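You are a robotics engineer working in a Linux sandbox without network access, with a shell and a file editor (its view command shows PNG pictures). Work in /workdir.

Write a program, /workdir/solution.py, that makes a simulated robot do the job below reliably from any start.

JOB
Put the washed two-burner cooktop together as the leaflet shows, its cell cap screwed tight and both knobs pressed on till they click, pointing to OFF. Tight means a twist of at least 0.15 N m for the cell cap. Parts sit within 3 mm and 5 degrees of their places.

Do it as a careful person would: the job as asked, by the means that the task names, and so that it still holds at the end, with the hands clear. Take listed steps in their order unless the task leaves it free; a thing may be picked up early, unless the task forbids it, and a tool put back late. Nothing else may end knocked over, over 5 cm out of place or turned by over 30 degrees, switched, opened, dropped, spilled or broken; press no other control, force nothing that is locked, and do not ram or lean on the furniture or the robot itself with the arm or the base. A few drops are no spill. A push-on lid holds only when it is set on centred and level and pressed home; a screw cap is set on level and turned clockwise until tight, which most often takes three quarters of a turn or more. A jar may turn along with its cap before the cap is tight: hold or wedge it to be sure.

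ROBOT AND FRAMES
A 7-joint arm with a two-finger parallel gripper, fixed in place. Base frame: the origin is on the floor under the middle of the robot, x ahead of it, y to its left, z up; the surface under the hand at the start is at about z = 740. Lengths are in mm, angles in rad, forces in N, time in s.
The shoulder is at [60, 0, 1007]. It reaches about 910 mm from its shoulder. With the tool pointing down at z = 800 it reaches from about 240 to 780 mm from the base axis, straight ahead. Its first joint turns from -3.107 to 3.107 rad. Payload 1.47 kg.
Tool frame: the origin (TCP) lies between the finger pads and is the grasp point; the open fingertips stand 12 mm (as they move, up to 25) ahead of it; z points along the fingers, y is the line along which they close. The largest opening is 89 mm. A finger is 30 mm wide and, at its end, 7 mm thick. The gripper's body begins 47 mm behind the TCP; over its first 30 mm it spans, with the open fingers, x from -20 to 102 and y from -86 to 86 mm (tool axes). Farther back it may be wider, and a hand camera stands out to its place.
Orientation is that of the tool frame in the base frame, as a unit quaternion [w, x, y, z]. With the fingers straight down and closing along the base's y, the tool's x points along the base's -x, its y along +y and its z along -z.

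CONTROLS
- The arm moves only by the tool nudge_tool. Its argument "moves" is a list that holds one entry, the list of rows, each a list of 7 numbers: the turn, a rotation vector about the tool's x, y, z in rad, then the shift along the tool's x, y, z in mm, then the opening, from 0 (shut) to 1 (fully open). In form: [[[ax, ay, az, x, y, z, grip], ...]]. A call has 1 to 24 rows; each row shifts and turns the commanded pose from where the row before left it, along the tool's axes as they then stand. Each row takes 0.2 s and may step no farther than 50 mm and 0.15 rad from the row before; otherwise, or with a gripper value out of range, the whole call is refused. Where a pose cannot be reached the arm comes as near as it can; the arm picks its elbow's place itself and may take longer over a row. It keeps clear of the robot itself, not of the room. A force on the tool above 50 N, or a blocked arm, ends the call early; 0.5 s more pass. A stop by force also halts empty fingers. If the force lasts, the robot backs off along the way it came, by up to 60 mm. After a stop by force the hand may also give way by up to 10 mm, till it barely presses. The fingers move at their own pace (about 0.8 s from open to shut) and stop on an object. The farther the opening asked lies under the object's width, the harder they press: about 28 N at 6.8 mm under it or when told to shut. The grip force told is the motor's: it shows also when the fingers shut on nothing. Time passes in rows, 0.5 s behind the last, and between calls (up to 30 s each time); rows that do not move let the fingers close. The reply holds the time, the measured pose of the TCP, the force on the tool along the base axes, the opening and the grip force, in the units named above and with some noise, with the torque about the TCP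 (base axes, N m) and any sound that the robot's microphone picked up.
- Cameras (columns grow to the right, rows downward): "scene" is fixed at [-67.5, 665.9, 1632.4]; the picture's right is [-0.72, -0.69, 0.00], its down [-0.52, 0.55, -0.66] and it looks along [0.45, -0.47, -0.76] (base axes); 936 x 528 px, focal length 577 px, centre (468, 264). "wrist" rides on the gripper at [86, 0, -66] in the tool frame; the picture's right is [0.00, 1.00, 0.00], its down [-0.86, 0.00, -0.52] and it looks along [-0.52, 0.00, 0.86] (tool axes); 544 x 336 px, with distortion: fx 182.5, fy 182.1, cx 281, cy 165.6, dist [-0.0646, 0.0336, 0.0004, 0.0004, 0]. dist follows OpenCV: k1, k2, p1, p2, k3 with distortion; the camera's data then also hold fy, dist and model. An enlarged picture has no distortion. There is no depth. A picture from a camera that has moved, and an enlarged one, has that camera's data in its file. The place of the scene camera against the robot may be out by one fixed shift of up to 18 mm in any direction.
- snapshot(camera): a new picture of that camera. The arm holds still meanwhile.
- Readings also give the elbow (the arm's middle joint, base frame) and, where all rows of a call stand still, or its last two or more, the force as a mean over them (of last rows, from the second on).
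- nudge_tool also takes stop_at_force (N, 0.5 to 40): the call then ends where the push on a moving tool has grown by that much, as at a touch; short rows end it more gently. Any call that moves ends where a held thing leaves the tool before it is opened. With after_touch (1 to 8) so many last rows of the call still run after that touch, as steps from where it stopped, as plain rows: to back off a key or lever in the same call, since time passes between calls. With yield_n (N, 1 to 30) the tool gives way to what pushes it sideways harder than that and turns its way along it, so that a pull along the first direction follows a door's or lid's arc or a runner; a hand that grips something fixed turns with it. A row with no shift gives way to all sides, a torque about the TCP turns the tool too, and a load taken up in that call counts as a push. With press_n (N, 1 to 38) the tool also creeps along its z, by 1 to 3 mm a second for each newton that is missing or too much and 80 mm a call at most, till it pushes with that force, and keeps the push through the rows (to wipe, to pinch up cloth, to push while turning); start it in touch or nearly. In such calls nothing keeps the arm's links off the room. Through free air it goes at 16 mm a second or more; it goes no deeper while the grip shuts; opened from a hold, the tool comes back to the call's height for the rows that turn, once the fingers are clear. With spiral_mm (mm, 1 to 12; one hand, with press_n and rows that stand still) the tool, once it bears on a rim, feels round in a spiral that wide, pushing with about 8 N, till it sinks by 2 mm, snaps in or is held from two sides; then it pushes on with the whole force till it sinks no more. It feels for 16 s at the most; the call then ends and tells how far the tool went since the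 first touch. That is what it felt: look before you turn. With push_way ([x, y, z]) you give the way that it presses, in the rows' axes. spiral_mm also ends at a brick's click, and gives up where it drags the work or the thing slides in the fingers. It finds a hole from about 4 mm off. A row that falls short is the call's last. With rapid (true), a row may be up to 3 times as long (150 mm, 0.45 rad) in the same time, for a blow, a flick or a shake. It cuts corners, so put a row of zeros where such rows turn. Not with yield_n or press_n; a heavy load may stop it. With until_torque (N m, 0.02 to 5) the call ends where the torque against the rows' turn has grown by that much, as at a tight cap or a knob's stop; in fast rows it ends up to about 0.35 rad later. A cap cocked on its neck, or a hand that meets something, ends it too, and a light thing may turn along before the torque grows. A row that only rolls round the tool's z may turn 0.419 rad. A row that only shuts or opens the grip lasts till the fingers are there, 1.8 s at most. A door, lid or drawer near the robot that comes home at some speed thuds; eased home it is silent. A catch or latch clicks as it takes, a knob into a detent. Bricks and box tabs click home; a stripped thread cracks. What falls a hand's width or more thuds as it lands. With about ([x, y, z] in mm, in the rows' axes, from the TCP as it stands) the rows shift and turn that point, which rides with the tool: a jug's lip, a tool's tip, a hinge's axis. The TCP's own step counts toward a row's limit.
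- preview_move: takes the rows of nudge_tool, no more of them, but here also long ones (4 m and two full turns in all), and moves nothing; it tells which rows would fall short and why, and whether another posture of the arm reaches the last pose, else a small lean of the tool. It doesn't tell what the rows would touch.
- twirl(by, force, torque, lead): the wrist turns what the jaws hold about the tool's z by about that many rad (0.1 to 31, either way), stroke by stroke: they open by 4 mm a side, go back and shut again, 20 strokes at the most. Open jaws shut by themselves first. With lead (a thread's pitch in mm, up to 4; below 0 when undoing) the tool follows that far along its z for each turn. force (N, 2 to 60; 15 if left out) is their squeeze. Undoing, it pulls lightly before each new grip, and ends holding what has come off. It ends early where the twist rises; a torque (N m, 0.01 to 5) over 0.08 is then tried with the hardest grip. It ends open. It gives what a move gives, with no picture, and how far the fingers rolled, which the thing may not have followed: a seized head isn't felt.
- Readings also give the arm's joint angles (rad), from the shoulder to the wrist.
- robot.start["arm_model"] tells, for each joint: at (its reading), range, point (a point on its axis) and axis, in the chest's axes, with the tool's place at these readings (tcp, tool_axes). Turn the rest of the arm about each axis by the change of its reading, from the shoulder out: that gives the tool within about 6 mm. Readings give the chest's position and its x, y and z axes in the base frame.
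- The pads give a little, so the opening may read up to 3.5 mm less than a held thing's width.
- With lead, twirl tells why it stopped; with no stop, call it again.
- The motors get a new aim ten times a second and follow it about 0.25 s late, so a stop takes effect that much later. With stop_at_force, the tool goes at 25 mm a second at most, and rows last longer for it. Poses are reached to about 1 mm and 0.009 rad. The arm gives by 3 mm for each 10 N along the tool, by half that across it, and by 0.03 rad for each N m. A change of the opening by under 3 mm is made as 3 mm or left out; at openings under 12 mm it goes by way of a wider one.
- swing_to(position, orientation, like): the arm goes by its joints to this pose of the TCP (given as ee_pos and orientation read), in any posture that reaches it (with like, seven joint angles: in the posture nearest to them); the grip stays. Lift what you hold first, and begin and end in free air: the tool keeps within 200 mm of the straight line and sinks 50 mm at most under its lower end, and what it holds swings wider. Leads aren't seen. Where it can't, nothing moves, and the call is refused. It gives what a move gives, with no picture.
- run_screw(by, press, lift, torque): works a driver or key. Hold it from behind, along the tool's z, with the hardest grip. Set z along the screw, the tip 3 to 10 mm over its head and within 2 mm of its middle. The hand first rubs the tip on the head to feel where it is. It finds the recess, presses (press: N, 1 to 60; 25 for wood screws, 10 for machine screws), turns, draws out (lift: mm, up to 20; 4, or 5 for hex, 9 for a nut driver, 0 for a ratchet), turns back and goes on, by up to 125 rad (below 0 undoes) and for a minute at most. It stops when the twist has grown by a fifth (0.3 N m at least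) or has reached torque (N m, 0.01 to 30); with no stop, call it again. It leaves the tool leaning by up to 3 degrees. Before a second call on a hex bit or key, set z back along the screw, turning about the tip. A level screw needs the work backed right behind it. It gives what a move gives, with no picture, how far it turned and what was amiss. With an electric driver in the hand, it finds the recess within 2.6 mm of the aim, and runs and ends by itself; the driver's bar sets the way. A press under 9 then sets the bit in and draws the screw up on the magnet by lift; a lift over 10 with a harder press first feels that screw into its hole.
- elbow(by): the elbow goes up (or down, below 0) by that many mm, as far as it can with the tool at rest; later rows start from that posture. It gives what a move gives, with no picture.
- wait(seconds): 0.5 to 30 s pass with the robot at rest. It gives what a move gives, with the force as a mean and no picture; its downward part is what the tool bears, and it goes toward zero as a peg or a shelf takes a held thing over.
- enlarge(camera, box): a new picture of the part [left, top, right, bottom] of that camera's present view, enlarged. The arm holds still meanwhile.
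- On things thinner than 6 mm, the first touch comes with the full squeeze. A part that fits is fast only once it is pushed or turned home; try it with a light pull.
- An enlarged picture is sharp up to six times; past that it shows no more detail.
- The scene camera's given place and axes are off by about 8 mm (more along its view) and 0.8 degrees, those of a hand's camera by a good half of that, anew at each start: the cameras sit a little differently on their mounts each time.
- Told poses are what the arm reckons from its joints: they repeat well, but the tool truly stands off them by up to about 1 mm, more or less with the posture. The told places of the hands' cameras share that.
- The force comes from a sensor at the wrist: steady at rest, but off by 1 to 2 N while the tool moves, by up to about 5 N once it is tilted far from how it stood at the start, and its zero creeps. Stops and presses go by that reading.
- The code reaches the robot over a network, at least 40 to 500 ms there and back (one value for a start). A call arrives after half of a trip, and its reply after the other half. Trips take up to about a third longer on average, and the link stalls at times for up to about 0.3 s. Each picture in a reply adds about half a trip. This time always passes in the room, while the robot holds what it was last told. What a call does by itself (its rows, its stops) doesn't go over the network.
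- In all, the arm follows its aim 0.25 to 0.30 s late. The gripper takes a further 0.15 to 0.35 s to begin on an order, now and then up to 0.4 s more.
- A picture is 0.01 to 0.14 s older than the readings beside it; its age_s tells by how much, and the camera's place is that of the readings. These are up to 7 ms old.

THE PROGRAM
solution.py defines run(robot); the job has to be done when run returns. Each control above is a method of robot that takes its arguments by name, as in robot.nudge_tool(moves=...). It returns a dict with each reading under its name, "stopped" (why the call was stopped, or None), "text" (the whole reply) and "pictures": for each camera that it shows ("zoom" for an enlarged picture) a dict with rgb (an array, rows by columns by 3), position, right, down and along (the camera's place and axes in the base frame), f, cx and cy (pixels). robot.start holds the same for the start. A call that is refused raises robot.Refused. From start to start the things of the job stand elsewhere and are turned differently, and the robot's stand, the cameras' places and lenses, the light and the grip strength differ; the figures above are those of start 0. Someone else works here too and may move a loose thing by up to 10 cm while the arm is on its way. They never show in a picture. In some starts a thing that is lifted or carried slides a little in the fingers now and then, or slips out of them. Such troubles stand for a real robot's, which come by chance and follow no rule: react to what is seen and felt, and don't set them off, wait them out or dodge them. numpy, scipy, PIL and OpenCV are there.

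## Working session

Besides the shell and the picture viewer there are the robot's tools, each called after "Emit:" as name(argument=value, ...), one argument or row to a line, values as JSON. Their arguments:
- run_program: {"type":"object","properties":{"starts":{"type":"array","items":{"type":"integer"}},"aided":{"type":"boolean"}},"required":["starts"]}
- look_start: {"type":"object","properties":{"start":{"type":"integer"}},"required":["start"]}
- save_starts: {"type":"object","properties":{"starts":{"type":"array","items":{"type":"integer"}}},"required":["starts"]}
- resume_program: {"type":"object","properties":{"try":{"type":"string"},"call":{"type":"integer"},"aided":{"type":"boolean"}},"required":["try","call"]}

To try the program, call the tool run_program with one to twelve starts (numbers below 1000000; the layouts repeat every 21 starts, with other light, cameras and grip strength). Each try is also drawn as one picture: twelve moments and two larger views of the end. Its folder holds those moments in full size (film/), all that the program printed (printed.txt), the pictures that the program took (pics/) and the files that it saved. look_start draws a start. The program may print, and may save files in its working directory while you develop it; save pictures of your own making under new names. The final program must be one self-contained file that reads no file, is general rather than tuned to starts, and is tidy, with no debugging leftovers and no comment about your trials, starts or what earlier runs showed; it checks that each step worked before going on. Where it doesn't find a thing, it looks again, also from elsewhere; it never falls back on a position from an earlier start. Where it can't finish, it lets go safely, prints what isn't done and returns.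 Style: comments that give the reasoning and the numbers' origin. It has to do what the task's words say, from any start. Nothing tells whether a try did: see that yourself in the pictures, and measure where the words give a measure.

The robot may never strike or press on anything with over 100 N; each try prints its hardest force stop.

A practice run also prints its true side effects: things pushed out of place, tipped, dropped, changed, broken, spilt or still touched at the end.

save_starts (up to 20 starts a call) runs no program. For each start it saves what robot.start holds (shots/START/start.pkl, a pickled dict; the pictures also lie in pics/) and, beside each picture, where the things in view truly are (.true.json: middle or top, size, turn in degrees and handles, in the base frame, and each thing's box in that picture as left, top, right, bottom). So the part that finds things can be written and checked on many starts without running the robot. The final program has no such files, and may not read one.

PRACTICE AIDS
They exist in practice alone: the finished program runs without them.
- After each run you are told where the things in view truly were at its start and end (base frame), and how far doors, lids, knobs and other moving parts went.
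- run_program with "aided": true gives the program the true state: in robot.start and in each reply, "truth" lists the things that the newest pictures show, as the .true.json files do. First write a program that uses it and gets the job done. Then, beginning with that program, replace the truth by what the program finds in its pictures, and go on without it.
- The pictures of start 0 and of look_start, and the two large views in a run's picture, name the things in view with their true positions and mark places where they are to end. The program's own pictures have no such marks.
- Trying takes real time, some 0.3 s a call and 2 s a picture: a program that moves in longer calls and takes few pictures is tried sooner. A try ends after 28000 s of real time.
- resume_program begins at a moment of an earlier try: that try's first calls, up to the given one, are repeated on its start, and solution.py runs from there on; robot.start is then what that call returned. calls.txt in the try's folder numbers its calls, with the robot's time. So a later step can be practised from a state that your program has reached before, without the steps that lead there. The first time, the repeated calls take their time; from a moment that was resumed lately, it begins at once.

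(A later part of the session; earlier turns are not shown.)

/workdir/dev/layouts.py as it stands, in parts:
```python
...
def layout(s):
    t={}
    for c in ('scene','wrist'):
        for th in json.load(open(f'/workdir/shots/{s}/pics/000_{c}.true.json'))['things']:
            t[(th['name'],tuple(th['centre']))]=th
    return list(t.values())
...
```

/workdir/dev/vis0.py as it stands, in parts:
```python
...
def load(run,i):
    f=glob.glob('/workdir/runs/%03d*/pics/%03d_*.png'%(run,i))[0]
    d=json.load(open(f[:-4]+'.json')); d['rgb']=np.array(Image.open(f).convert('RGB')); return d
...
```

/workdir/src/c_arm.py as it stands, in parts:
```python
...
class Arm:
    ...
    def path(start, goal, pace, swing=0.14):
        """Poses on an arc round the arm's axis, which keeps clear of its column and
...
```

```bash
cd /workdir && cat src/c_arm.py && cat dev/t_survey.py && cat dev/build.sh && cat dev/layouts.py && cat dev/o_survey.py && cat dev/mont.py
```

```text
# --------------------------------------------------------------------- arm

def fingertip(width):
    """How far the tips stand ahead of the TCP: 12 mm when open, up to 25 on their 55 mm links."""
    return np.sqrt(55.0 ** 2 - (35.5 - (MAX_OPENING - width) / 2) ** 2) - 30.0


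def finger_boxes(width):
    """Pads and their links in the tool frame, as (low, high) corners."""
    boxes = []
    for low, high in (((-15, 0, -25), (15, 13, fingertip(width))), ((-19, -2, -75), (19, 42, -20))):
        for side in (1, -1):
            corners = (np.array([low, high]) + Y * width / 2) * [1, side, 1]
            boxes.append((corners.min(0), corners.max(0)))
    return boxes


def hand_points(width):
    """Points on the outside of the fingers, their links, the body and the camera (tool frame)."""
    fingers = [(x, side * (width / 2 + y), z) for side in (1, -1) for x in (-15, 0, 15)
               for y, z in ((0, fingertip(width)), (7, fingertip(width)), (13, -5), (28, -25), (42, -45))]
    body = [(x, y, -47) for x in (-20, 20) for y in range(-86, 87, 43)]
    camera = [(x, y, -47) for x in (50, 76, 102) for y in (-25, 0, 25)] + [(115, y, -75) for y in (-25, 25)]
    return np.array(fingers + body + camera, float)


def polar(pose):
    """A tool pose as the arm sees it: bearing, radius, height, lean (2) and the last joint's roll."""
    side = bearing(at(pose))
    axes = turn(-Z * side) @ pose[:3, :3]
    hinge = np.cross(-Z, axes[:, 2])
    lean = hinge * np.arccos(np.clip(-axes[2, 2], -1, 1)) / max(np.linalg.norm(hinge), 1e-9)
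    x = turn(-lean) @ axes[:, 0]
    radius = np.linalg.norm((at(pose) - SHOULDER)[:2])
    return np.array([side, radius, pose[2, 3], lean[0], lean[1], np.arctan2(x[1], x[0])])


def from_polar(side, radius, height, lean_x, lean_y, roll):
    position = SHOULDER * [1, 1, 0] + radius * heading(side) + height * Z
    return frame(position, turn(Z * side) @ turn([lean_x, lean_y, 0]) @ pointing_down(roll))


def within_reach(pose):
    """By the arm model, the wrist lies 247 mm behind the TCP and 76 mm off the tool's axis,
    at most 649 mm from the shoulder; the last joint turns by 3.05 rad either way."""
    z = pose[:3, 2]
    flange = at(pose) - 247 * z
    outward = heading(bearing(flange))
    offset = outward - (outward @ z) * z
    stretch = np.linalg.norm(flange - 76 * offset / np.linalg.norm(offset) - SHOULDER)
    return 125 < stretch < 641 and abs(polar(pose)[5]) < 2.9


class Arm:
    """Moves the tool to poses of the base frame and takes calibrated pictures."""

    def __init__(self, robot):
        self.robot = robot
        self.opening = 1.0
        self.lens = robot.start["pictures"]["wrist"]
        self.aim = None
        self.note(robot.start)
        self.mount = np.linalg.inv(self.pose) @ told_pose(self.lens)
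        self.camera_shift = np.zeros(3)  # of the told camera places against the told tool places
        self.camera_error = np.eye(4)    # of the camera on its mount

    def note(self, reply, aim=None):
        """Takes in a reply. Rows go on from the last aim, unless the arm was kept from it."""
        w, x, y, z = reply["orientation"]
        self.pose = frame(reply["ee_pos"], Rotation.from_quat([x, y, z, w]).as_matrix())
        self.width = reply["gripper_width"]
        self.force = np.array(reply["force"])
        self.reply = reply
        reached = aim is not None and not reply["stopped"] and np.linalg.norm(at(aim) - at(self.pose)) < 2.5
        self.aim = aim if reached else self.pose
        return reply

    def rows(self, poses):
        steps = [np.linalg.inv(a) @ b for a, b in zip([self.aim] + poses, poses)]
        return [[*map(float, turn_of(s[:3, :3])), *map(float, at(s)), self.opening] for s in steps]

    def follow(self, poses, **options):
        """Runs through the poses; False if the arm was stopped on the way."""
        while poses:
            part, poses = poses[:24], poses[24:]
            if self.note(self.robot.nudge_tool(moves=[self.rows(part)], **options), part[-1])["stopped"]:
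                return False
        return True

    @staticmethod
    def path(start, goal, pace, swing=0.14):
        """Poses on an arc round the arm's axis, which keeps clear of its column and
        never winds the last joint through its gap. It starts and ends gently."""
        a, b = polar(start), polar(goal)
        change = np.abs(b - a)
        length = np.linalg.norm([change[0] * max(a[1], b[1]), change[1], change[2]])
        if length < 100:
            shares = np.linspace(0, 1, 5)
            poses = [from_polar(*(a + s * (b - a))) for s in shares]
        else:
            poses = [from_polar(*(a + s * (b - a))) for s in np.linspace(0, 1, 9)]
        angle = sum(np.linalg.norm(turn_of(p[:3, :3].T @ q[:3, :3])) for p, q in zip(poses, poses[1:]))
        n = int(np.ceil(max(length / pace, 1.05 * angle / swing, 1)))
        speeds = np.r_[0.3, 0.7, np.ones(n - 2), 0.7, 0.3] if n > 2 else np.ones(n)
        poses = []
        for share in np.cumsum(speeds) / speeds.sum():
            pose = from_polar(*(a + share * (b - a)))
            if length < 100:
                pose[:3, 3] = at(start) + share * (at(goal) - at(start))
            poses.append(pose)
        return poses

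    def move(self, goal, pace=40.0, **options):
        return self.follow(self.path(self.aim, goal, pace), **options)

    def route(self, goal, height, pace=40.0, swing=0.14):
        """Up to a height, across, and down to the goal."""
        stops = [self.aim]
        if self.aim[2, 3] < height - 1:
            stops.append(shifted(self.aim, Z * (height - self.aim[2, 3])))
        if goal[2, 3] < height - 1:
            stops.append(shifted(goal, Z * (height - goal[2, 3])))
        stops.append(goal)
        return [pose for a, b in zip(stops, stops[1:]) for pose in self.path(a, b, pace, swing)]

    def can_follow(self, poses):
        keep = np.unique(np.linspace(0, len(poses) - 1, 20).round().astype(int))
        try:
            reply = self.robot.preview_move(moves=[self.rows([poses[i] for i in keep])])
        except self.robot.Refused:
            return False
        return "would fall short" not in reply["text"]

    def grip(self, width):
        self.opening = float(np.clip(width / MAX_OPENING, 0, 1))
        self.follow([self.aim])

    def rest(self, seconds=0.5):
        return self.note(self.robot.wait(seconds=seconds), self.aim)

    def unwind(self, pose):
        """Swings to a pose in free air with the elbow straight up, the posture that reaches most."""
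        x, y, z, w = Rotation.from_matrix(pose[:3, :3]).as_quat()
        like = [float(bearing(at(pose))), -0.2, 0.0, 2.1, 0.0, 1.3, float(-polar(pose)[5])]
        self.note(self.robot.swing_to(position=at(pose).tolist(), orientation=[w, x, y, z], like=like), pose)

    def calibrated(self, told):
        return shifted(told, -self.camera_shift) @ self.camera_error

    def look(self, points):
        """An enlarged picture that takes in the points, or None if they are out of view."""
        local = carry(np.linalg.inv(self.pose @ self.mount @ self.camera_error), np.array(points))
        flat = local[:, :2] / np.maximum(local[:, 2:], 0.3 * np.linalg.norm(local, axis=1, keepdims=True))
        square = np.minimum((flat ** 2).sum(1, keepdims=True), 2.5)
        k1, k2 = self.lens["dist"][:2]
        uv = flat * (1 + k1 * square + k2 * square ** 2) * self.lens["f"] + [self.lens["cx"], self.lens["cy"]]
        size = np.array(self.lens["rgb"].shape[1::-1])
        low, high = np.clip(uv.min(0), 0, size), np.clip(uv.max(0), 0, size)
        if (high - low).min() < 4:
            return None
        half = size / 2 * max(((high - low) / size).max(), 1 / 6)  # no more detail past six times
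        middle = np.clip((low + high) / 2, half, size - half)
        box = [int(round(v)) for v in (*(middle - half), *(middle + half))]
        picture = self.robot.enlarge(camera="wrist", box=box)["pictures"]["zoom"]
        view = View(picture, [(self.pose, low, high) for low, high in finger_boxes(self.width)])
        view.camera = self.calibrated(view.told)
        view.tool = self.pose
        return view

    def look_at(self, pose, radius, height):
        rim = [radius * heading(a) + z * Z for a in np.arange(8) * np.pi / 4 for z in (0, height)]
        return self.look(carry(pose, np.array(rim)))
import pickle
def run(robot):
    arm=Arm(robot); log=[]
    arm.unwind(frame([430,0,1100],pointing_down(0,0.54)))
    def shot(tag,c,rx,ry,side=0):
        v=arm.look(carry(upright(c,side),np.array([[a*rx,b*ry,0] for a in (-1,1) for b in (-1,1)])))
        log.append((tag,dict(rgb=v.rgb,f=v.focal,cx=v.centre[0]+.5,cy=v.centre[1]+.5,position=at(v.told),right=v.told[:3,0],down=v.told[:3,1],along=v.told[:3,2]),v.tool,arm.width))
    shot('top',[540,0,815],170,290)
    for side,r in [(0,270),(0.7,330),(1.25,560),(0.85,700),(0.5,720),(-0.5,720),(-0.85,700),(-1.25,560),(-0.7,330)]:
        arm.move(from_polar(side,max(r-100,260),1090,0,-0.54,0)); 
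        print(arm.reply['joint angles'],arm.reply['stopped'],at(arm.pose)-at(arm.aim))
        shot('t',SHOULDER*[1,1,0]+r*heading(side)+740*Z,190,300,side)
    pickle.dump(log,open('survey.pkl','wb'))
#!/bin/bash
# build.sh [extra dev files appended]
cd /workdir; cat src/[a-z]_*.py "$@" > solution.py; python3 -c "import ast;ast.parse(open('/workdir/solution.py').read())"
import json, numpy as np
def layout(s):
    t={}
    for c in ('scene','wrist'):
        for th in json.load(open(f'/workdir/shots/{s}/pics/000_{c}.true.json'))['things']:
            t[(th['name'],tuple(th['centre']))]=th
    return list(t.values())
if __name__=='__main__':
  for s in range(21):
    T=[t for t in layout(s) if t['name'] not in('two-burner cooktop','leaflet')]
    o=[]
    for t in T:
        r=np.hypot(t['centre'][0]-60,t['centre'][1])
        if r<215 or r>715: o.append(f"{t['name'].replace('burner ','').replace('flame ','').replace('control ','').replace('igniter ','')} {r:.0f}")
    g=[]
    for i,a in enumerate(T):
        for b in T[:i]:
            d=np.hypot(*(np.array(a['centre'][:2])-b['centre'][:2]))-a['size'][0]/2-b['size'][0]/2
            if d<22: g.append(f"{a['name']}/{b['name']} {d:.0f}")
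    print(s,o,'\n      ',g)
import sys,pickle,glob,time; sys.path[:0]=['/workdir','/workdir/dev']
exec(''.join(open(f).read() for f in sorted(glob.glob('/workdir/src/[abc]_*.py'))))
from layouts import layout
from PIL import Image
np.set_printoptions(precision=1,suppress=True)
short=lambda n:n.replace('burner ','').replace('flame ','').replace('control ','').replace('igniter ','').replace('cell cap','cap')
PARTS=[k for k in CIRCLES if 'socket' not in k and k!='holder']
run=sys.argv[1]; s=int(run.split('start')[1]); T=layout(s%21)
log=pickle.load(open(f'/workdir/runs/{run}/survey.pkl','rb')); ims=[]
for i,(tag,pic,tool,w) in enumerate(log):
    v=View(pic,[(tool,a,b) for a,b in finger_boxes(w)]); t=time.time()
    F=spot(v,['large socket','small socket','holder'],815) if tag=='top' else spot(v,PARTS,740)
    im=v.rgb.copy(); o=[]
    for k,f in sorted(F,key=lambda x:-x[1].evidence):
        th=min(T,key=lambda t:np.hypot(*(np.array(t['centre'][:2])-at(f.pose)[:2]))); d=np.hypot(*(np.array(th['centre'][:2])-at(f.pose)[:2]))
        ok=short(th['name'])==k and d<15
        o.append(f"{'*' if ok else ''}{k}{'' if ok else '@'+(short(th['name']) if d<15 else str(at(f.pose)[:2]))} {f.match:.2f}/{f.evidence:.0f}")
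        if ok or tag=='top':
            for u in v.project(v.edges(SHAPES[k],f.pose)[0])[::2]: im[int(round(u[1])),int(round(u[0]))]=(255,0,0)
    print(i,round(time.time()-t,1),'; '.join(o)); ims.append(im)
ims=ims[:9]
Image.fromarray(np.vstack([np.hstack(ims[i:i+3]) for i in range(0,9,3)])).save('/tmp/m.png')
import sys, glob
from PIL import Image, ImageDraw
# mont.py run cols idx...
d=glob.glob('/workdir/runs/'+sys.argv[1]+'*')[0]; cols=int(sys.argv[2]); 
fs=[]
for a in sys.argv[3:]:
    if '-' in a:
        lo,hi=map(int,a.split('-'))
        fs+=[f for f in sorted(glob.glob(d+'/pics/*.png'),key=lambda f:int(f.split('/')[-1].split('_')[0])) if lo<=int(f.split('/')[-1].split('_')[0])<=hi]
    else: fs+=sorted(glob.glob(d+'/pics/%03d_*.png'%int(a)))
W,H=544,336
M=Image.new('RGB',(W*cols,H*((len(fs)+cols-1)//cols)))
for i,f in enumerate(fs):
    im=Image.open(f).convert('RGB'); im.thumbnail((W,H)); ImageDraw.Draw(im).text((2,2),f.split('/')[-1],fill=(255,255,0)); M.paste(im,((i%cols)*W,(i//cols)*H))
M.save('/tmp/m.png'); print(M.size)
```

View /workdir/start0/pics/000_scene.png

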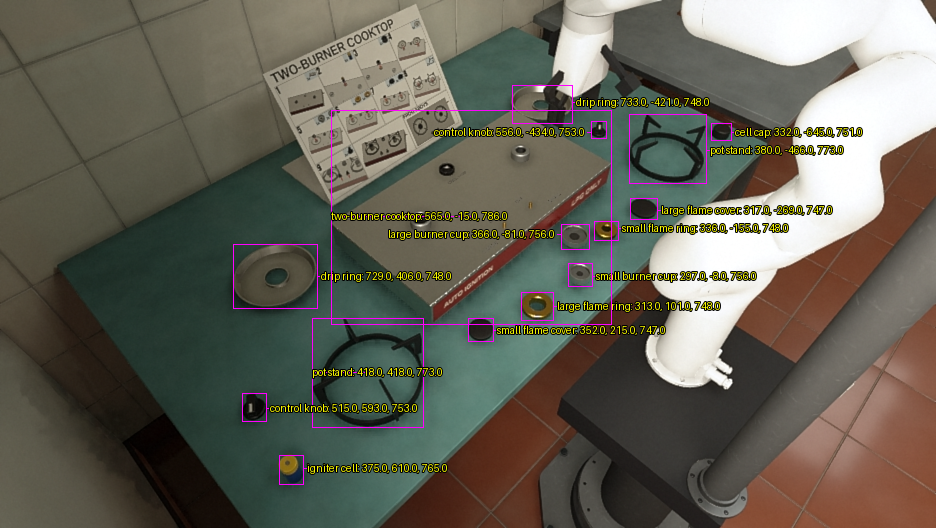

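```bash
cd /workdir && cat dev/cal1.py; cat dev/e3.py | head -60; python3 -c "
import json
d=json.load(open('shots/0/pics/000_scene.true.json'))
print(d.keys())
for t in d['things']: print(t)
"; python3 dev/layouts.py
```

```text
import sys; sys.path.insert(0,'/workdir/dev')
from vis0 import *
from scipy.optimize import least_squares
log=pickle.load(open('/workdir/runs/006_start0/cal.pkl','rb'))
P=[Pic(l[1]) for l in log]
x=np.load('/tmp/x.npy'); names=['L','S','H','kl','ks']
prof={'L':[(21,75),(21,91),(19,93),(17.1,93),(15.5,91.4),(15.5,75)],'S':[(21,75),(21,91),(19,93),(13,93),(11.4,91.4),(11.4,75)],
'H':[(17.2,75),(17.2,83),(16.3,84),(15,84),(13.6,82.6),(13.6,75)],'kl':[(3,75),(3,87.2),(1.9,89),(0,89),(0,75)]}
prof['ks']=prof['kl']
use={'L':[0,1,2,3,4],'S':[0,1,2,3,4],'H':[0,1,2,3,4],'kl':[0,1,2],'ks':[0,1,2]}
h=np.r_[x[:6],0]; C={n:np.r_[x[6+3*k:8+3*k],740.5] for k,n in enumerate(names)}
prof={n:np.array(v,float) for n,v in prof.items()}
views=sorted({tuple(l[2]) for l in log}); vi=[views.index(tuple(l[2])) for l in log]
dv=np.zeros((len(views),3))
for it,(rng,free) in enumerate([(8,0),(6,0),(4,0),(3,0),(3,1),(2,1),(2,1),(2,2),(2,2),(1.5,2)]):
    obs=[]
    for j,(p,l) in enumerate(zip(P,log)):
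        n=l[0]; p.set(h); p.p=p.p+dv[vi[j]]
        for k in use[n]:
            Q,T=circ((0,0),*prof[n][k],n=60 if n in 'LSH' else 24); v=visible(prof[n],Q,p.p-C[n])
            if v.sum()<3: continue
            uv,N,w=measure(p,Q[v]+C[n],T[v],rng); m=w>0
            obs.append((j,n,k,(Q[v]/prof[n][k][0])[m]*[1,1,0],uv[m],N[m],w[m]))
    def unpack(y):
        hh=h+y[:7]*[1,1,1,.01,.01,.01,.01*(free>0)]; CC={n:C[n]+[y[7+2*k],y[8+2*k],y[17]] for k,n in enumerate(names)}; pp={}; o=18
        for n in names:
            m=len(use[n]); pp[n]=prof[n].copy(); pp[n][:m]+=y[o:o+2*m].reshape(-1,2)*(free>0); o+=2*m
        return hh,CC,pp,dv+y[o:].reshape(-1,3)*(free>1)
    def res(y):
        hh,CC,pp,dd=unpack(y); o=[]
        for j,p in enumerate(P): p.set(hh); p.p=p.p+dd[vi[j]]
        for j,n,k,u,uv,N,w in obs:
            o.append(w*((P[j].proj(u*pp[n][k][0]+CC[n]+[0,0,pp[n][k][1]])-uv)*N).sum(1))
        return np.r_[np.concatenate(o),y*0.3,dd.ravel()*2,(pp['L'][2][1]-93)*10]
    r=least_squares(res,np.zeros(18+42+3*len(views)),loss='cauchy',f_scale=rng/4,max_nfev=8); h,C,prof,dv=unpack(r.x)
    print(rng,free,h.round(4),np.median(np.abs(r.fun)))
for n in names: print(n,C[n]-[565,0,740],prof[n][:len(use[n])].round(2).tolist())
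for v,d in zip(views,dv): print(np.array(v),d)
np.save('/tmp/h.npy',h)
def run(robot):
    a=A(robot)
    ck=[t for t in robot.start['truth'] if 'cooktop' in t['name']][0]['centre']
    c=np.array([ck[0],ck[1],0.])
    F={'L':(c+[20,150,825],26),'S':(c+[20,-150,825],26),'H':(c+[95,0,822],26),'kl':(c+[-95,35,822],16),'ks':(c+[-95,-35,822],16)}
    log=[]
    def shots():
        for n,(P,h) in F.items():
            C=a.p+a.R@[86,0,-66]; d=a.R.T@(P-C)
            x=d[1]; y=d@[-0.8555,0,-0.5178]; z=d@[-0.5178,0,0.8555]
            if z>0 and abs(x/z)<1.2 and -0.7<y/z<0.65 and np.linalg.norm(d)<330:
                r=aim(a,P,h+8); log.append((n,r['pictures']['zoom'],a.p.copy(),a.R.copy(),a.q.copy()))
    for p,yaw,t,az in [([-40,0,930],0,0,0),([-40,0,930],2.0,0,0),([-40,0,930],-2.0,0,0),([40,0,900],2.9,0,0),([40,0,900],-2.9,0,0),([0,100,880],1.0,0,0),([0,-100,880],-1.0,0,0),([0,0,1000],0,0,0),
                       ([-60,0,880],0.8,0.5,0.8),([-60,0,880],-0.8,0.5,-0.8),([30,0,880],0,0.3,np.pi),([-150,0,900],2.8,0.3,0),([0,60,870],-1.6,0,0),([0,-60,870],1.6,0,0)]:
        nice(a,c+p,down(yaw,t,az)); robot.wait(seconds=0.5); shots()
    pickle.dump(log,open('cal.pkl','wb'))
    nice(a,c+[20,150,900],down(0))
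    for d in [0.3]*6+[-0.3]*6+[1,1,-1,-1,0,0,0]:
        r=a.take(robot.nudge_tool(moves=[[[0,0,0,d,0,0,1]]])); print(d,r['ee_pos'],r['orientation'],r['force'],r['wrist_torque'],r['time_s'])
    for i in range(6):
        a.go(c+[25,145,895],down(0))
    r=a.take(robot.nudge_tool(moves=[[[0,0,0.4,40,0,0,1]]])) if 0 else a.take(robot.nudge_tool(moves=[[[0,0,0.14,40,0,0,1]]])); print(r['ee_pos'])
    print(robot.wait(seconds=1)['text'])
dict_keys(['time_s', 'things'])
{'name': 'drip ring', 'centre': [729.0, 406.0, 748.0], 'size': [160.0, 160.0, 16.0], 'yaw': -65.0, 'tilt': 0, 'foot_top_z': [740.0, 756.0], 'box': [233, 244, 317, 308]}
{'name': 'large burner cup', 'centre': [366.0, -81.0, 756.0], 'size': [56.0, 56.0, 32.0], 'yaw': -90.0, 'tilt': 0, 'foot_top_z': [740.0, 772.0], 'box': [561, 224, 589, 249]}
{'name': 'large flame ring', 'centre': [313.0, 101.0, 748.0], 'size': [60.0, 60.0, 17.0], 'yaw': 168.0, 'tilt': 0, 'foot_top_z': [740.0, 757.0], 'box': [521, 292, 553, 320]}
{'name': 'large flame cover', 'centre': [317.0, -269.0, 747.0], 'size': [58.0, 58.0, 15.0], 'yaw': 58.0, 'tilt': 0, 'foot_top_z': [740.0, 755.0], 'box': [630, 198, 657, 219]}
{'name': 'pot stand', 'centre': [418.0, 418.0, 773.0], 'size': [174.0, 174.0, 66.0], 'yaw': -59.0, 'tilt': 0, 'foot_top_z': [740.0, 806.0], 'box': [312, 318, 423, 427]}
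{'name': 'drip ring', 'centre': [733.0, -421.0, 748.0], 'size': [160.0, 160.0, 16.0], 'yaw': -4.0, 'tilt': 0, 'foot_top_z': [740.0, 756.0], 'box': [512, 85, 572, 123]}
{'name': 'small burner cup', 'centre': [297.0, -8.0, 756.0], 'size': [44.0, 44.0, 32.0], 'yaw': -62.0, 'tilt': 0, 'foot_top_z': [740.0, 772.0], 'box': [568, 263, 592, 286]}
{'name': 'small flame ring', 'centre': [336.0, -155.0, 748.0], 'size': [48.0, 48.0, 17.0], 'yaw': 164.0, 'tilt': 0, 'foot_top_z': [740.0, 757.0], 'box': [594, 221, 618, 240]}
{'name': 'small flame cover', 'centre': [352.0, 215.0, 747.0], 'size': [46.0, 46.0, 15.0], 'yaw': 142.0, 'tilt': 0, 'foot_top_z': [740.0, 755.0], 'box': [468, 318, 493, 341]}
{'name': 'pot stand', 'centre': [380.0, -466.0, 773.0], 'size': [174.0, 174.0, 66.0], 'yaw': 25.0, 'tilt': 0, 'foot_top_z': [740.0, 806.0], 'box': [629, 114, 706, 183]}
{'name': 'igniter cell', 'centre': [375.0, 610.0, 765.0], 'size': [26.0, 26.0, 50.0], 'yaw': 107.0, 'tilt': 0, 'foot_top_z': [740.0, 790.0], 'box': [279, 455, 303, 484]}
{'name': 'control knob', 'centre': [515.0, 593.0, 753.0], 'size': [38.0, 38.0, 25.0], 'yaw': 59.0, 'tilt': 0, 'foot_top_z': [740.0, 765.0], 'box': [242, 393, 266, 421]}
{'name': 'control knob', 'centre': [556.0, -434.0, 753.0], 'size': [38.0, 38.0, 25.0], 'yaw': 34.0, 'tilt': 0, 'foot_top_z': [740.0, 765.0], 'box': [591, 121, 606, 138]}
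{'name': 'cell cap', 'centre': [332.0, -645.0, 751.0], 'size': [42.0, 42.0, 22.0], 'yaw': 59.0, 'tilt': 0, 'foot_top_z': [740.0, 762.0], 'box': [711, 123, 731, 140]}
{'name': 'two-burner cooktop', 'centre': [565.0, -15.0, 786.0], 'size': [580.0, 290.0, 93.0], 'yaw': -90.0, 'tilt': 0, 'foot_top_z': [740.0, 833.0], 'box': [331, 110, 611, 324]}
0 ['drip ring 783', 'drip ring 794', 'knob 747'] 
       []
1 ['large ring 215', 'cell 756', 'knob 746', 'knob 763'] 
       []
2 ['drip ring 716', 'large cup 158', 'knob 770'] 
       ['control knob/pot stand -77']
3 ['drip ring 786', 'large cup 180', 'cell 850', 'knob 795'] 
       []
4 ['drip ring 801', 'large ring 205', 'drip ring 767', 'knob 718'] 
       []
5 ['drip ring 837', 'small ring 176', 'cell cap 790'] 
       []
6 ['drip ring 766', 'drip ring 804', 'cell 747', 'cell cap 721'] 
       []
7 ['drip ring 787', 'drip ring 767'] 
       []
8 ['drip ring 810', 'drip ring 757', 'knob 785'] 
       []
9 ['drip ring 794', 'large ring 202', 'drip ring 753', 'small ring 195', 'knob 762'] 
       []
10 ['drip ring 742', 'large cover 206', 'drip ring 781', 'small cover 152', 'knob 736'] 
       []
11 ['drip ring 793'] 
       []
12 ['drip ring 811', 'knob 786'] 
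       []
13 ['drip ring 763', 'drip ring 760', 'small cup 170', 'knob 734'] 
       []
14 ['drip ring 722', 'small cup 149', 'knob 755', 'knob 796'] 
       []
15 ['drip ring 746', 'cell 736', 'knob 767'] 
       []
16 ['drip ring 789', 'large cup 190', 'cell 742', 'knob 807'] 
       []
17 ['drip ring 806', 'knob 738', 'cell cap 774'] 
       []
18 ['drip ring 763', 'large cup 145', 'cell 716', 'knob 734'] 
       []
19 ['drip ring 741', 'drip ring 767', 'cell cap 717'] 
       []
20 ['drip ring 723', 'drip ring 762', 'knob 719', 'knob 734'] 
       []
```

```bash
cd /workdir && ls runs/010_start2 runs/010_start2/pics runs/005_start0/pics runs/004_start0/pics; cat runs/010_start2/calls.txt | head -30; cat runs/010_start2/printed.txt
```

```text
runs/004_start0/pics:
000_scene.json
000_scene.png
000_wrist.json
000_wrist.png
003_wrist.json
003_wrist.png
004_zoom.json
004_zoom.png
005_zoom.json
005_zoom.png
006_zoom.json
006_zoom.png
007_zoom.json
007_zoom.png
008_zoom.json
008_zoom.png
009_zoom.json
009_zoom.png
012_wrist.json
012_wrist.png
013_zoom.json
013_zoom.png
014_zoom.json
014_zoom.png
016_wrist.json
016_wrist.png
017_zoom.json
017_zoom.png
018_zoom.json
018_zoom.png
021_wrist.json
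021_wrist.png
022_zoom.json
022_zoom.png

runs/005_start0/pics:
000_scene.json
000_scene.png
000_wrist.json
000_wrist.png
005_zoom.json
005_zoom.png
007_zoom.json
007_zoom.png
012_zoom.json
012_zoom.png
015_zoom.json
015_zoom.png
020_zoom.json
020_zoom.png
024_zoom.json
024_zoom.png
029_zoom.json
029_zoom.png
032_zoom.json
032_zoom.png
037_zoom.json
037_zoom.png
039_zoom.json
039_zoom.png
044_zoom.json
044_zoom.png
047_zoom.json
047_zoom.png
052_zoom.json
052_zoom.png
056_zoom.json
056_zoom.png
061_zoom.json
061_zoom.png
064_zoom.json
064_zoom.png
069_zoom.json
069_zoom.png
071_zoom.json
071_zoom.png
077_zoom.json
077_zoom.png
079_zoom.json
079_zoom.png
084_zoom.json
084_zoom.png
086_zoom.json
086_zoom.png

runs/010_start2:
calls.txt
film
film.png
pics
printed.txt
solution.py
survey.pkl

runs/010_start2/pics:
000_scene.json
000_scene.png
000_wrist.json
000_wrist.png
002_zoom.json
002_zoom.png
005_zoom.json
005_zoom.png
007_zoom.json
007_zoom.png
010_zoom.json
010_zoom.png
012_zoom.json
012_zoom.png
015_zoom.json
015_zoom.png
017_zoom.json
017_zoom.png
020_zoom.json
020_zoom.png
022_zoom.json
022_zoom.png
025_zoom.json
025_zoom.png
1 3.6 s swing_to
2 3.7 s enlarge
3 5.4 s nudge_tool
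4 5.5 s enlarge
5 7.8 s nudge_tool
6 7.8 s enlarge
7 10.7 s nudge_tool
8 10.8 s enlarge
9 13.3 s nudge_tool
10 13.3 s enlarge
11 15.8 s nudge_tool
12 15.8 s enlarge
13 20.1 s nudge_tool
14 20.2 s enlarge
15 22.5 s nudge_tool
16 22.6 s enlarge
17 25.1 s nudge_tool
18 25.1 s enlarge
19 28.5 s nudge_tool
20 28.6 s enlarge
[0.0, -1.262, 0.0, 2.719, 0.0, 1.143, 0.0] None [ 0.4  0.3 -0.4]
[0.454, -1.272, 0.12, 2.709, 0.225, 1.175, -0.211] None [-0.05896869  0.00340132 -0.1       ]
[0.696, -0.513, 0.466, 2.32, 0.38, 0.773, -0.281] None [0.3517133 0.1670751 0.1      ]
[0.387, 0.03, 0.466, 1.868, -0.01, 0.712, 0.002] None [1.11011247 0.13175692 0.6       ]
[0.218, 0.094, 0.291, 1.792, -0.045, 0.717, 0.033] None [ 0.89881163 -0.44383393  0.6       ]
[-0.304, 0.093, -0.206, 1.792, 0.038, 0.719, -0.03] None [ 0.59881163  0.14383393 -0.4       ]
[-0.473, 0.024, -0.38, 1.869, 0.016, 0.712, -0.009] None [ 0.21011247 -0.13175692  0.5       ]
[-0.756, -0.508, -0.419, 2.334, -0.346, 0.752, 0.26] None [ 0.8517133  0.9329249 -0.4      ]
[-0.283, -1.297, -0.192, 2.702, -0.372, 1.218, 0.353] None [0.94103131 0.99659868 0.1       ]
```

```bash
cd /workdir && python3 dev/mont.py 004 3 4-9 && cp /tmp/m.png /tmp/leaf.png && python3 dev/mont.py 005 4 0-90 && cp /tmp/m.png /tmp/parts.png
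```

```text
(1632, 672)
(2176, 2016)
```

View /tmp/leaf.png

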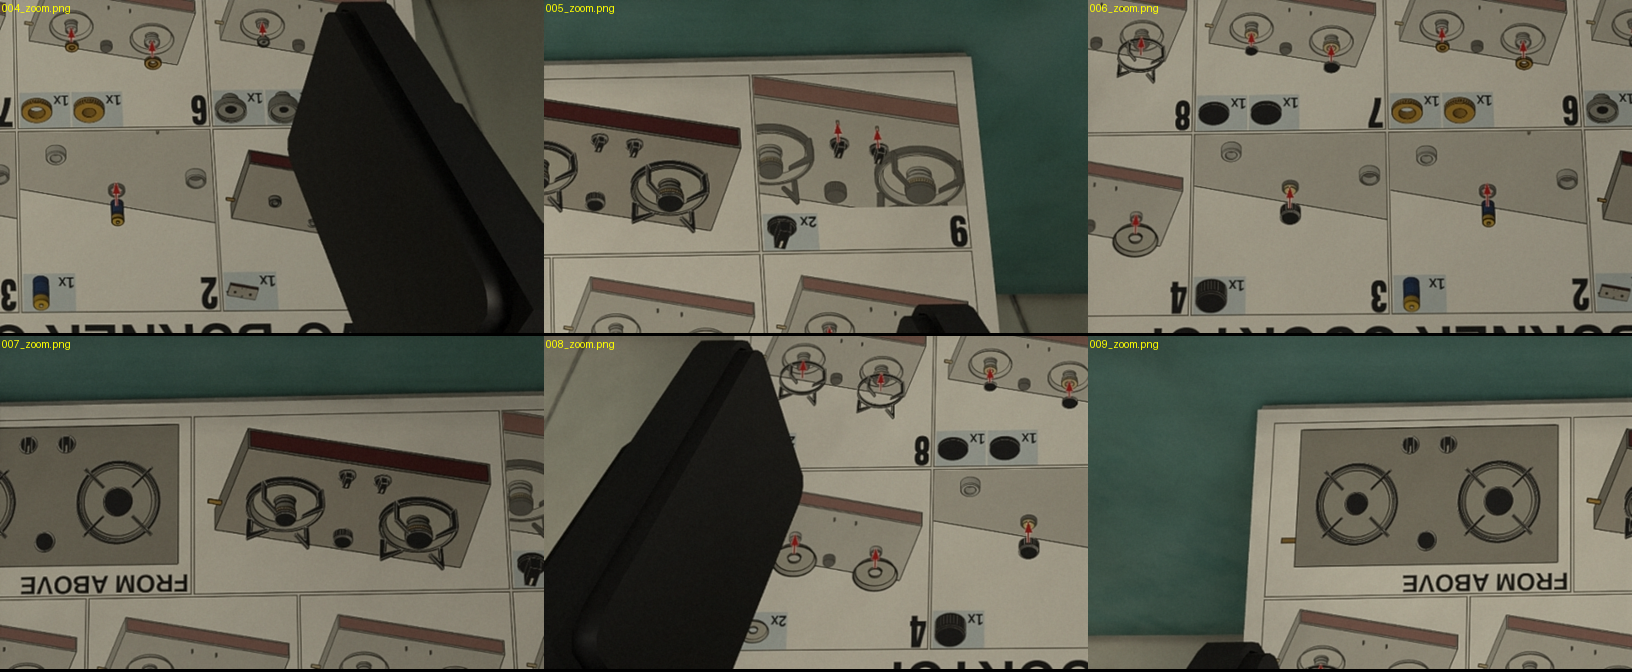

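View /tmp/parts.png

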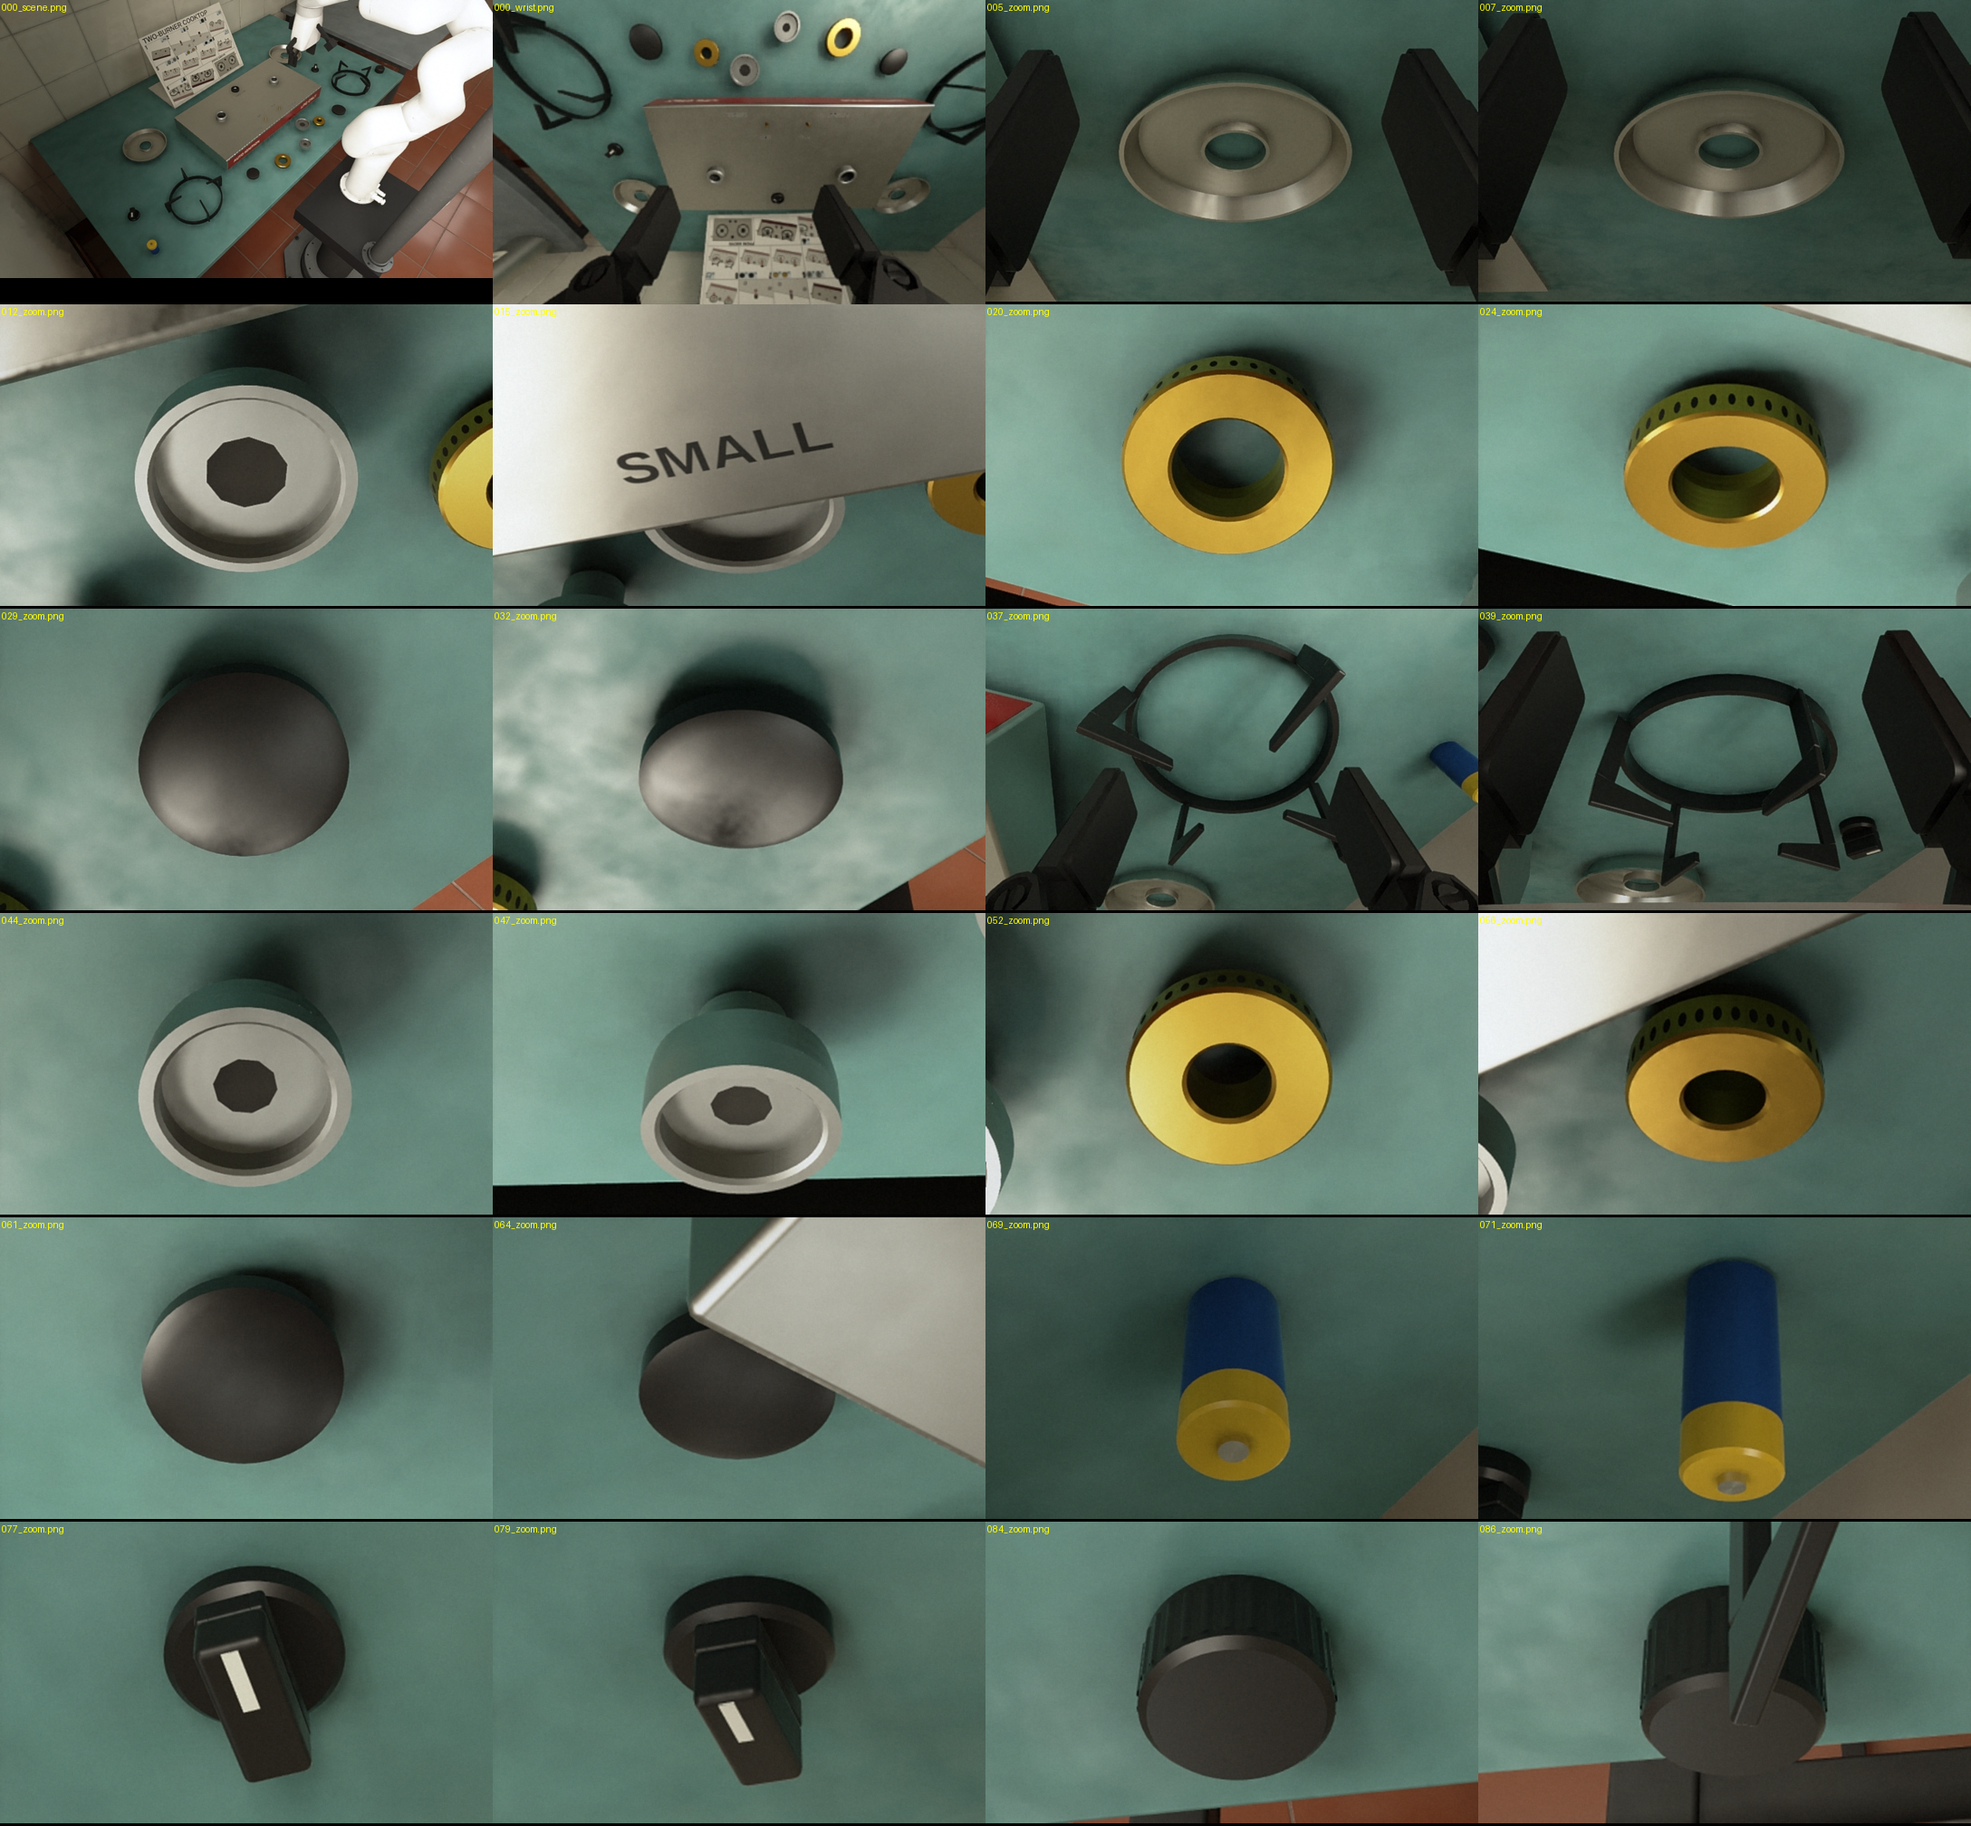

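```bash
cd /workdir && python3 -c "
import sys; sys.path.insert(0,'dev')
from layouts import layout
import pickle
for s in range(21):
    T=layout(s)
    c=[t for t in T if 'cooktop' in t['name']][0]; l=[t for t in T if 'leaflet' in t['name']]
    print(s,c['centre'],c['yaw'],[(t['centre'],t['size'],t['yaw']) for t in l], {t['foot_top_z'][0] for t in T}, len(T))
d=pickle.load(open('shots/0/start.pkl','rb'))
print({k:v for k,v in d['pictures']['wrist'].items() if k!='rgb'}); print(d['orientation'], d.keys())
"; cat runs/010_start2/pics/002_zoom.json
```

```text
0 [565.0, -15.0, 786.0] -90.0 [] {740.0} 15
1 [515.0, -15.0, 786.0] -90.0 [] {740.0} 15
2 [515.0, -15.0, 786.0] -90.0 [] {740.0} 15
3 [515.0, 85.0, 786.0] -90.0 [] {740.0} 15
4 [515.0, -15.0, 786.0] -90.0 [] {740.0} 15
{"position": [470.5, 1.4, 1202.1], "right": [0.0029, -1.0, 0.0016], "down": [-1.0, -0.0029, 0.0043], "along": [-0.0043, -0.0017, -1.0], "f": 355.7, "cx": 272.3, "cy": 233.5, "age_s": 0.031}Traceback (most recent call last):
  File "<string>", line 7, in <module>
    c=[t for t in T if 'cooktop' in t['name']][0]; l=[t for t in T if 'leaflet' in t['name']]
      ~~~~~~~~~~~~~~~~~~~~~~~~~~~~~~~~~~~~~~~~^^^
IndexError: list index out of range
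```

```bash
cd /workdir && python3 -c "
import sys; sys.path.insert(0,'dev')
from layouts import layout
import pickle
for s in range(21):
    T=layout(s)
    c=[t for t in T if 'cooktop' in t['name']]
    print(s,[(t['centre'],t['yaw']) for t in c], {t['foot_top_z'][0] for t in T}, len(T), {t['tilt'] for t in T})
d=pickle.load(open('shots/0/start.pkl','rb'))
print({k:v for k,v in d['pictures']['wrist'].items() if k!='rgb'}); print(d['orientation'], d.keys())
"; grep -rl leaflet shots/*/pics/*.true.json | head
```

```text
0 [([565.0, -15.0, 786.0], -90.0)] {740.0} 15 {0}
1 [([515.0, -15.0, 786.0], -90.0)] {740.0} 15 {0}
2 [([515.0, -15.0, 786.0], -90.0)] {740.0} 15 {0}
3 [([515.0, 85.0, 786.0], -90.0)] {740.0} 15 {0}
4 [([515.0, -15.0, 786.0], -90.0)] {740.0} 15 {0}
5 [] {740.0} 14 {0}
6 [([565.0, -15.0, 786.0], -90.0)] {740.0} 15 {0}
7 [([515.0, -15.0, 786.0], -90.0)] {740.0} 15 {0}
8 [([515.0, -15.0, 786.0], -90.0)] {740.0} 15 {0}
9 [([515.0, 85.0, 786.0], -90.0)] {740.0} 15 {0}
10 [([515.0, -15.0, 786.0], -90.0)] {740.0} 16 {0}
11 [([515.0, -15.0, 786.0], -90.0)] {740.0} 15 {0}
12 [([515.0, -15.0, 786.0], -90.0)] {740.0} 15 {0}
13 [([515.0, -15.0, 786.0], -90.0)] {740.0} 15 {0}
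14 [] {740.0} 14 {0}
15 [([515.0, -15.0, 786.0], -90.0)] {740.0} 15 {0}
16 [([515.0, 85.0, 786.0], -90.0)] {740.0} 15 {0}
17 [] {740.0} 14 {0}
18 [([515.0, -15.0, 786.0], -90.0)] {740.0} 15 {0}
19 [] {740.0} 14 {0}
20 [] {740.0} 14 {0}
{'position': array([ 332.8,  -78. , 1122.3]), 'right': array([-0.0024,  1.    , -0.0021]), 'down': array([0.8555, 0.0031, 0.5178]), 'along': array([ 5.178e-01, -6.000e-04, -8.555e-01]), 'f': 182.5, 'cx': 281.0, 'cy': 165.6, 'fy': 182.1, 'dist': array([-0.0646,  0.0336,  0.0004,  0.0004,  0.    ]), 'model': 'radial', 'age_s': 0.04}
[0.001, -0.001, 1.0, 0.0] dict_keys(['stopped', 'text', 'time_s', 'ee_pos', 'orientation', 'force', 'wrist_torque', 'gripper_width', 'grasp_force', 'joint angles', 'elbow', 'chest position', 'chest axes', 'pictures', 'arm_model'])
shots/10/pics/000_scene.true.json
shots/10/pics/000_wrist.true.json
```

```bash
cd /workdir && python3 -c "
import sys; sys.path.insert(0,'dev')
from layouts import layout
print([t for t in layout(10) if 'leaf' in t['name']])
from PIL import Image
M=Image.new('RGB',(3*624,2*352))
for i,s in enumerate((5,10,14,17,19,20)):
    M.paste(Image.open(f'shots/{s}/pics/000_scene.png').resize((624,352)),((i%3)*624,(i//3)*352))
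M.save('/tmp/m.png')
"
```

```text
[{'name': 'leaflet', 'centre': [825.0, -16.0, 873.0], 'size': [420.0, 193.0, 265.0], 'yaw': -87.0, 'tilt': 0, 'foot_top_z': [740.0, 1005.0], 'box': [194, 220, 382, 342]}]
```

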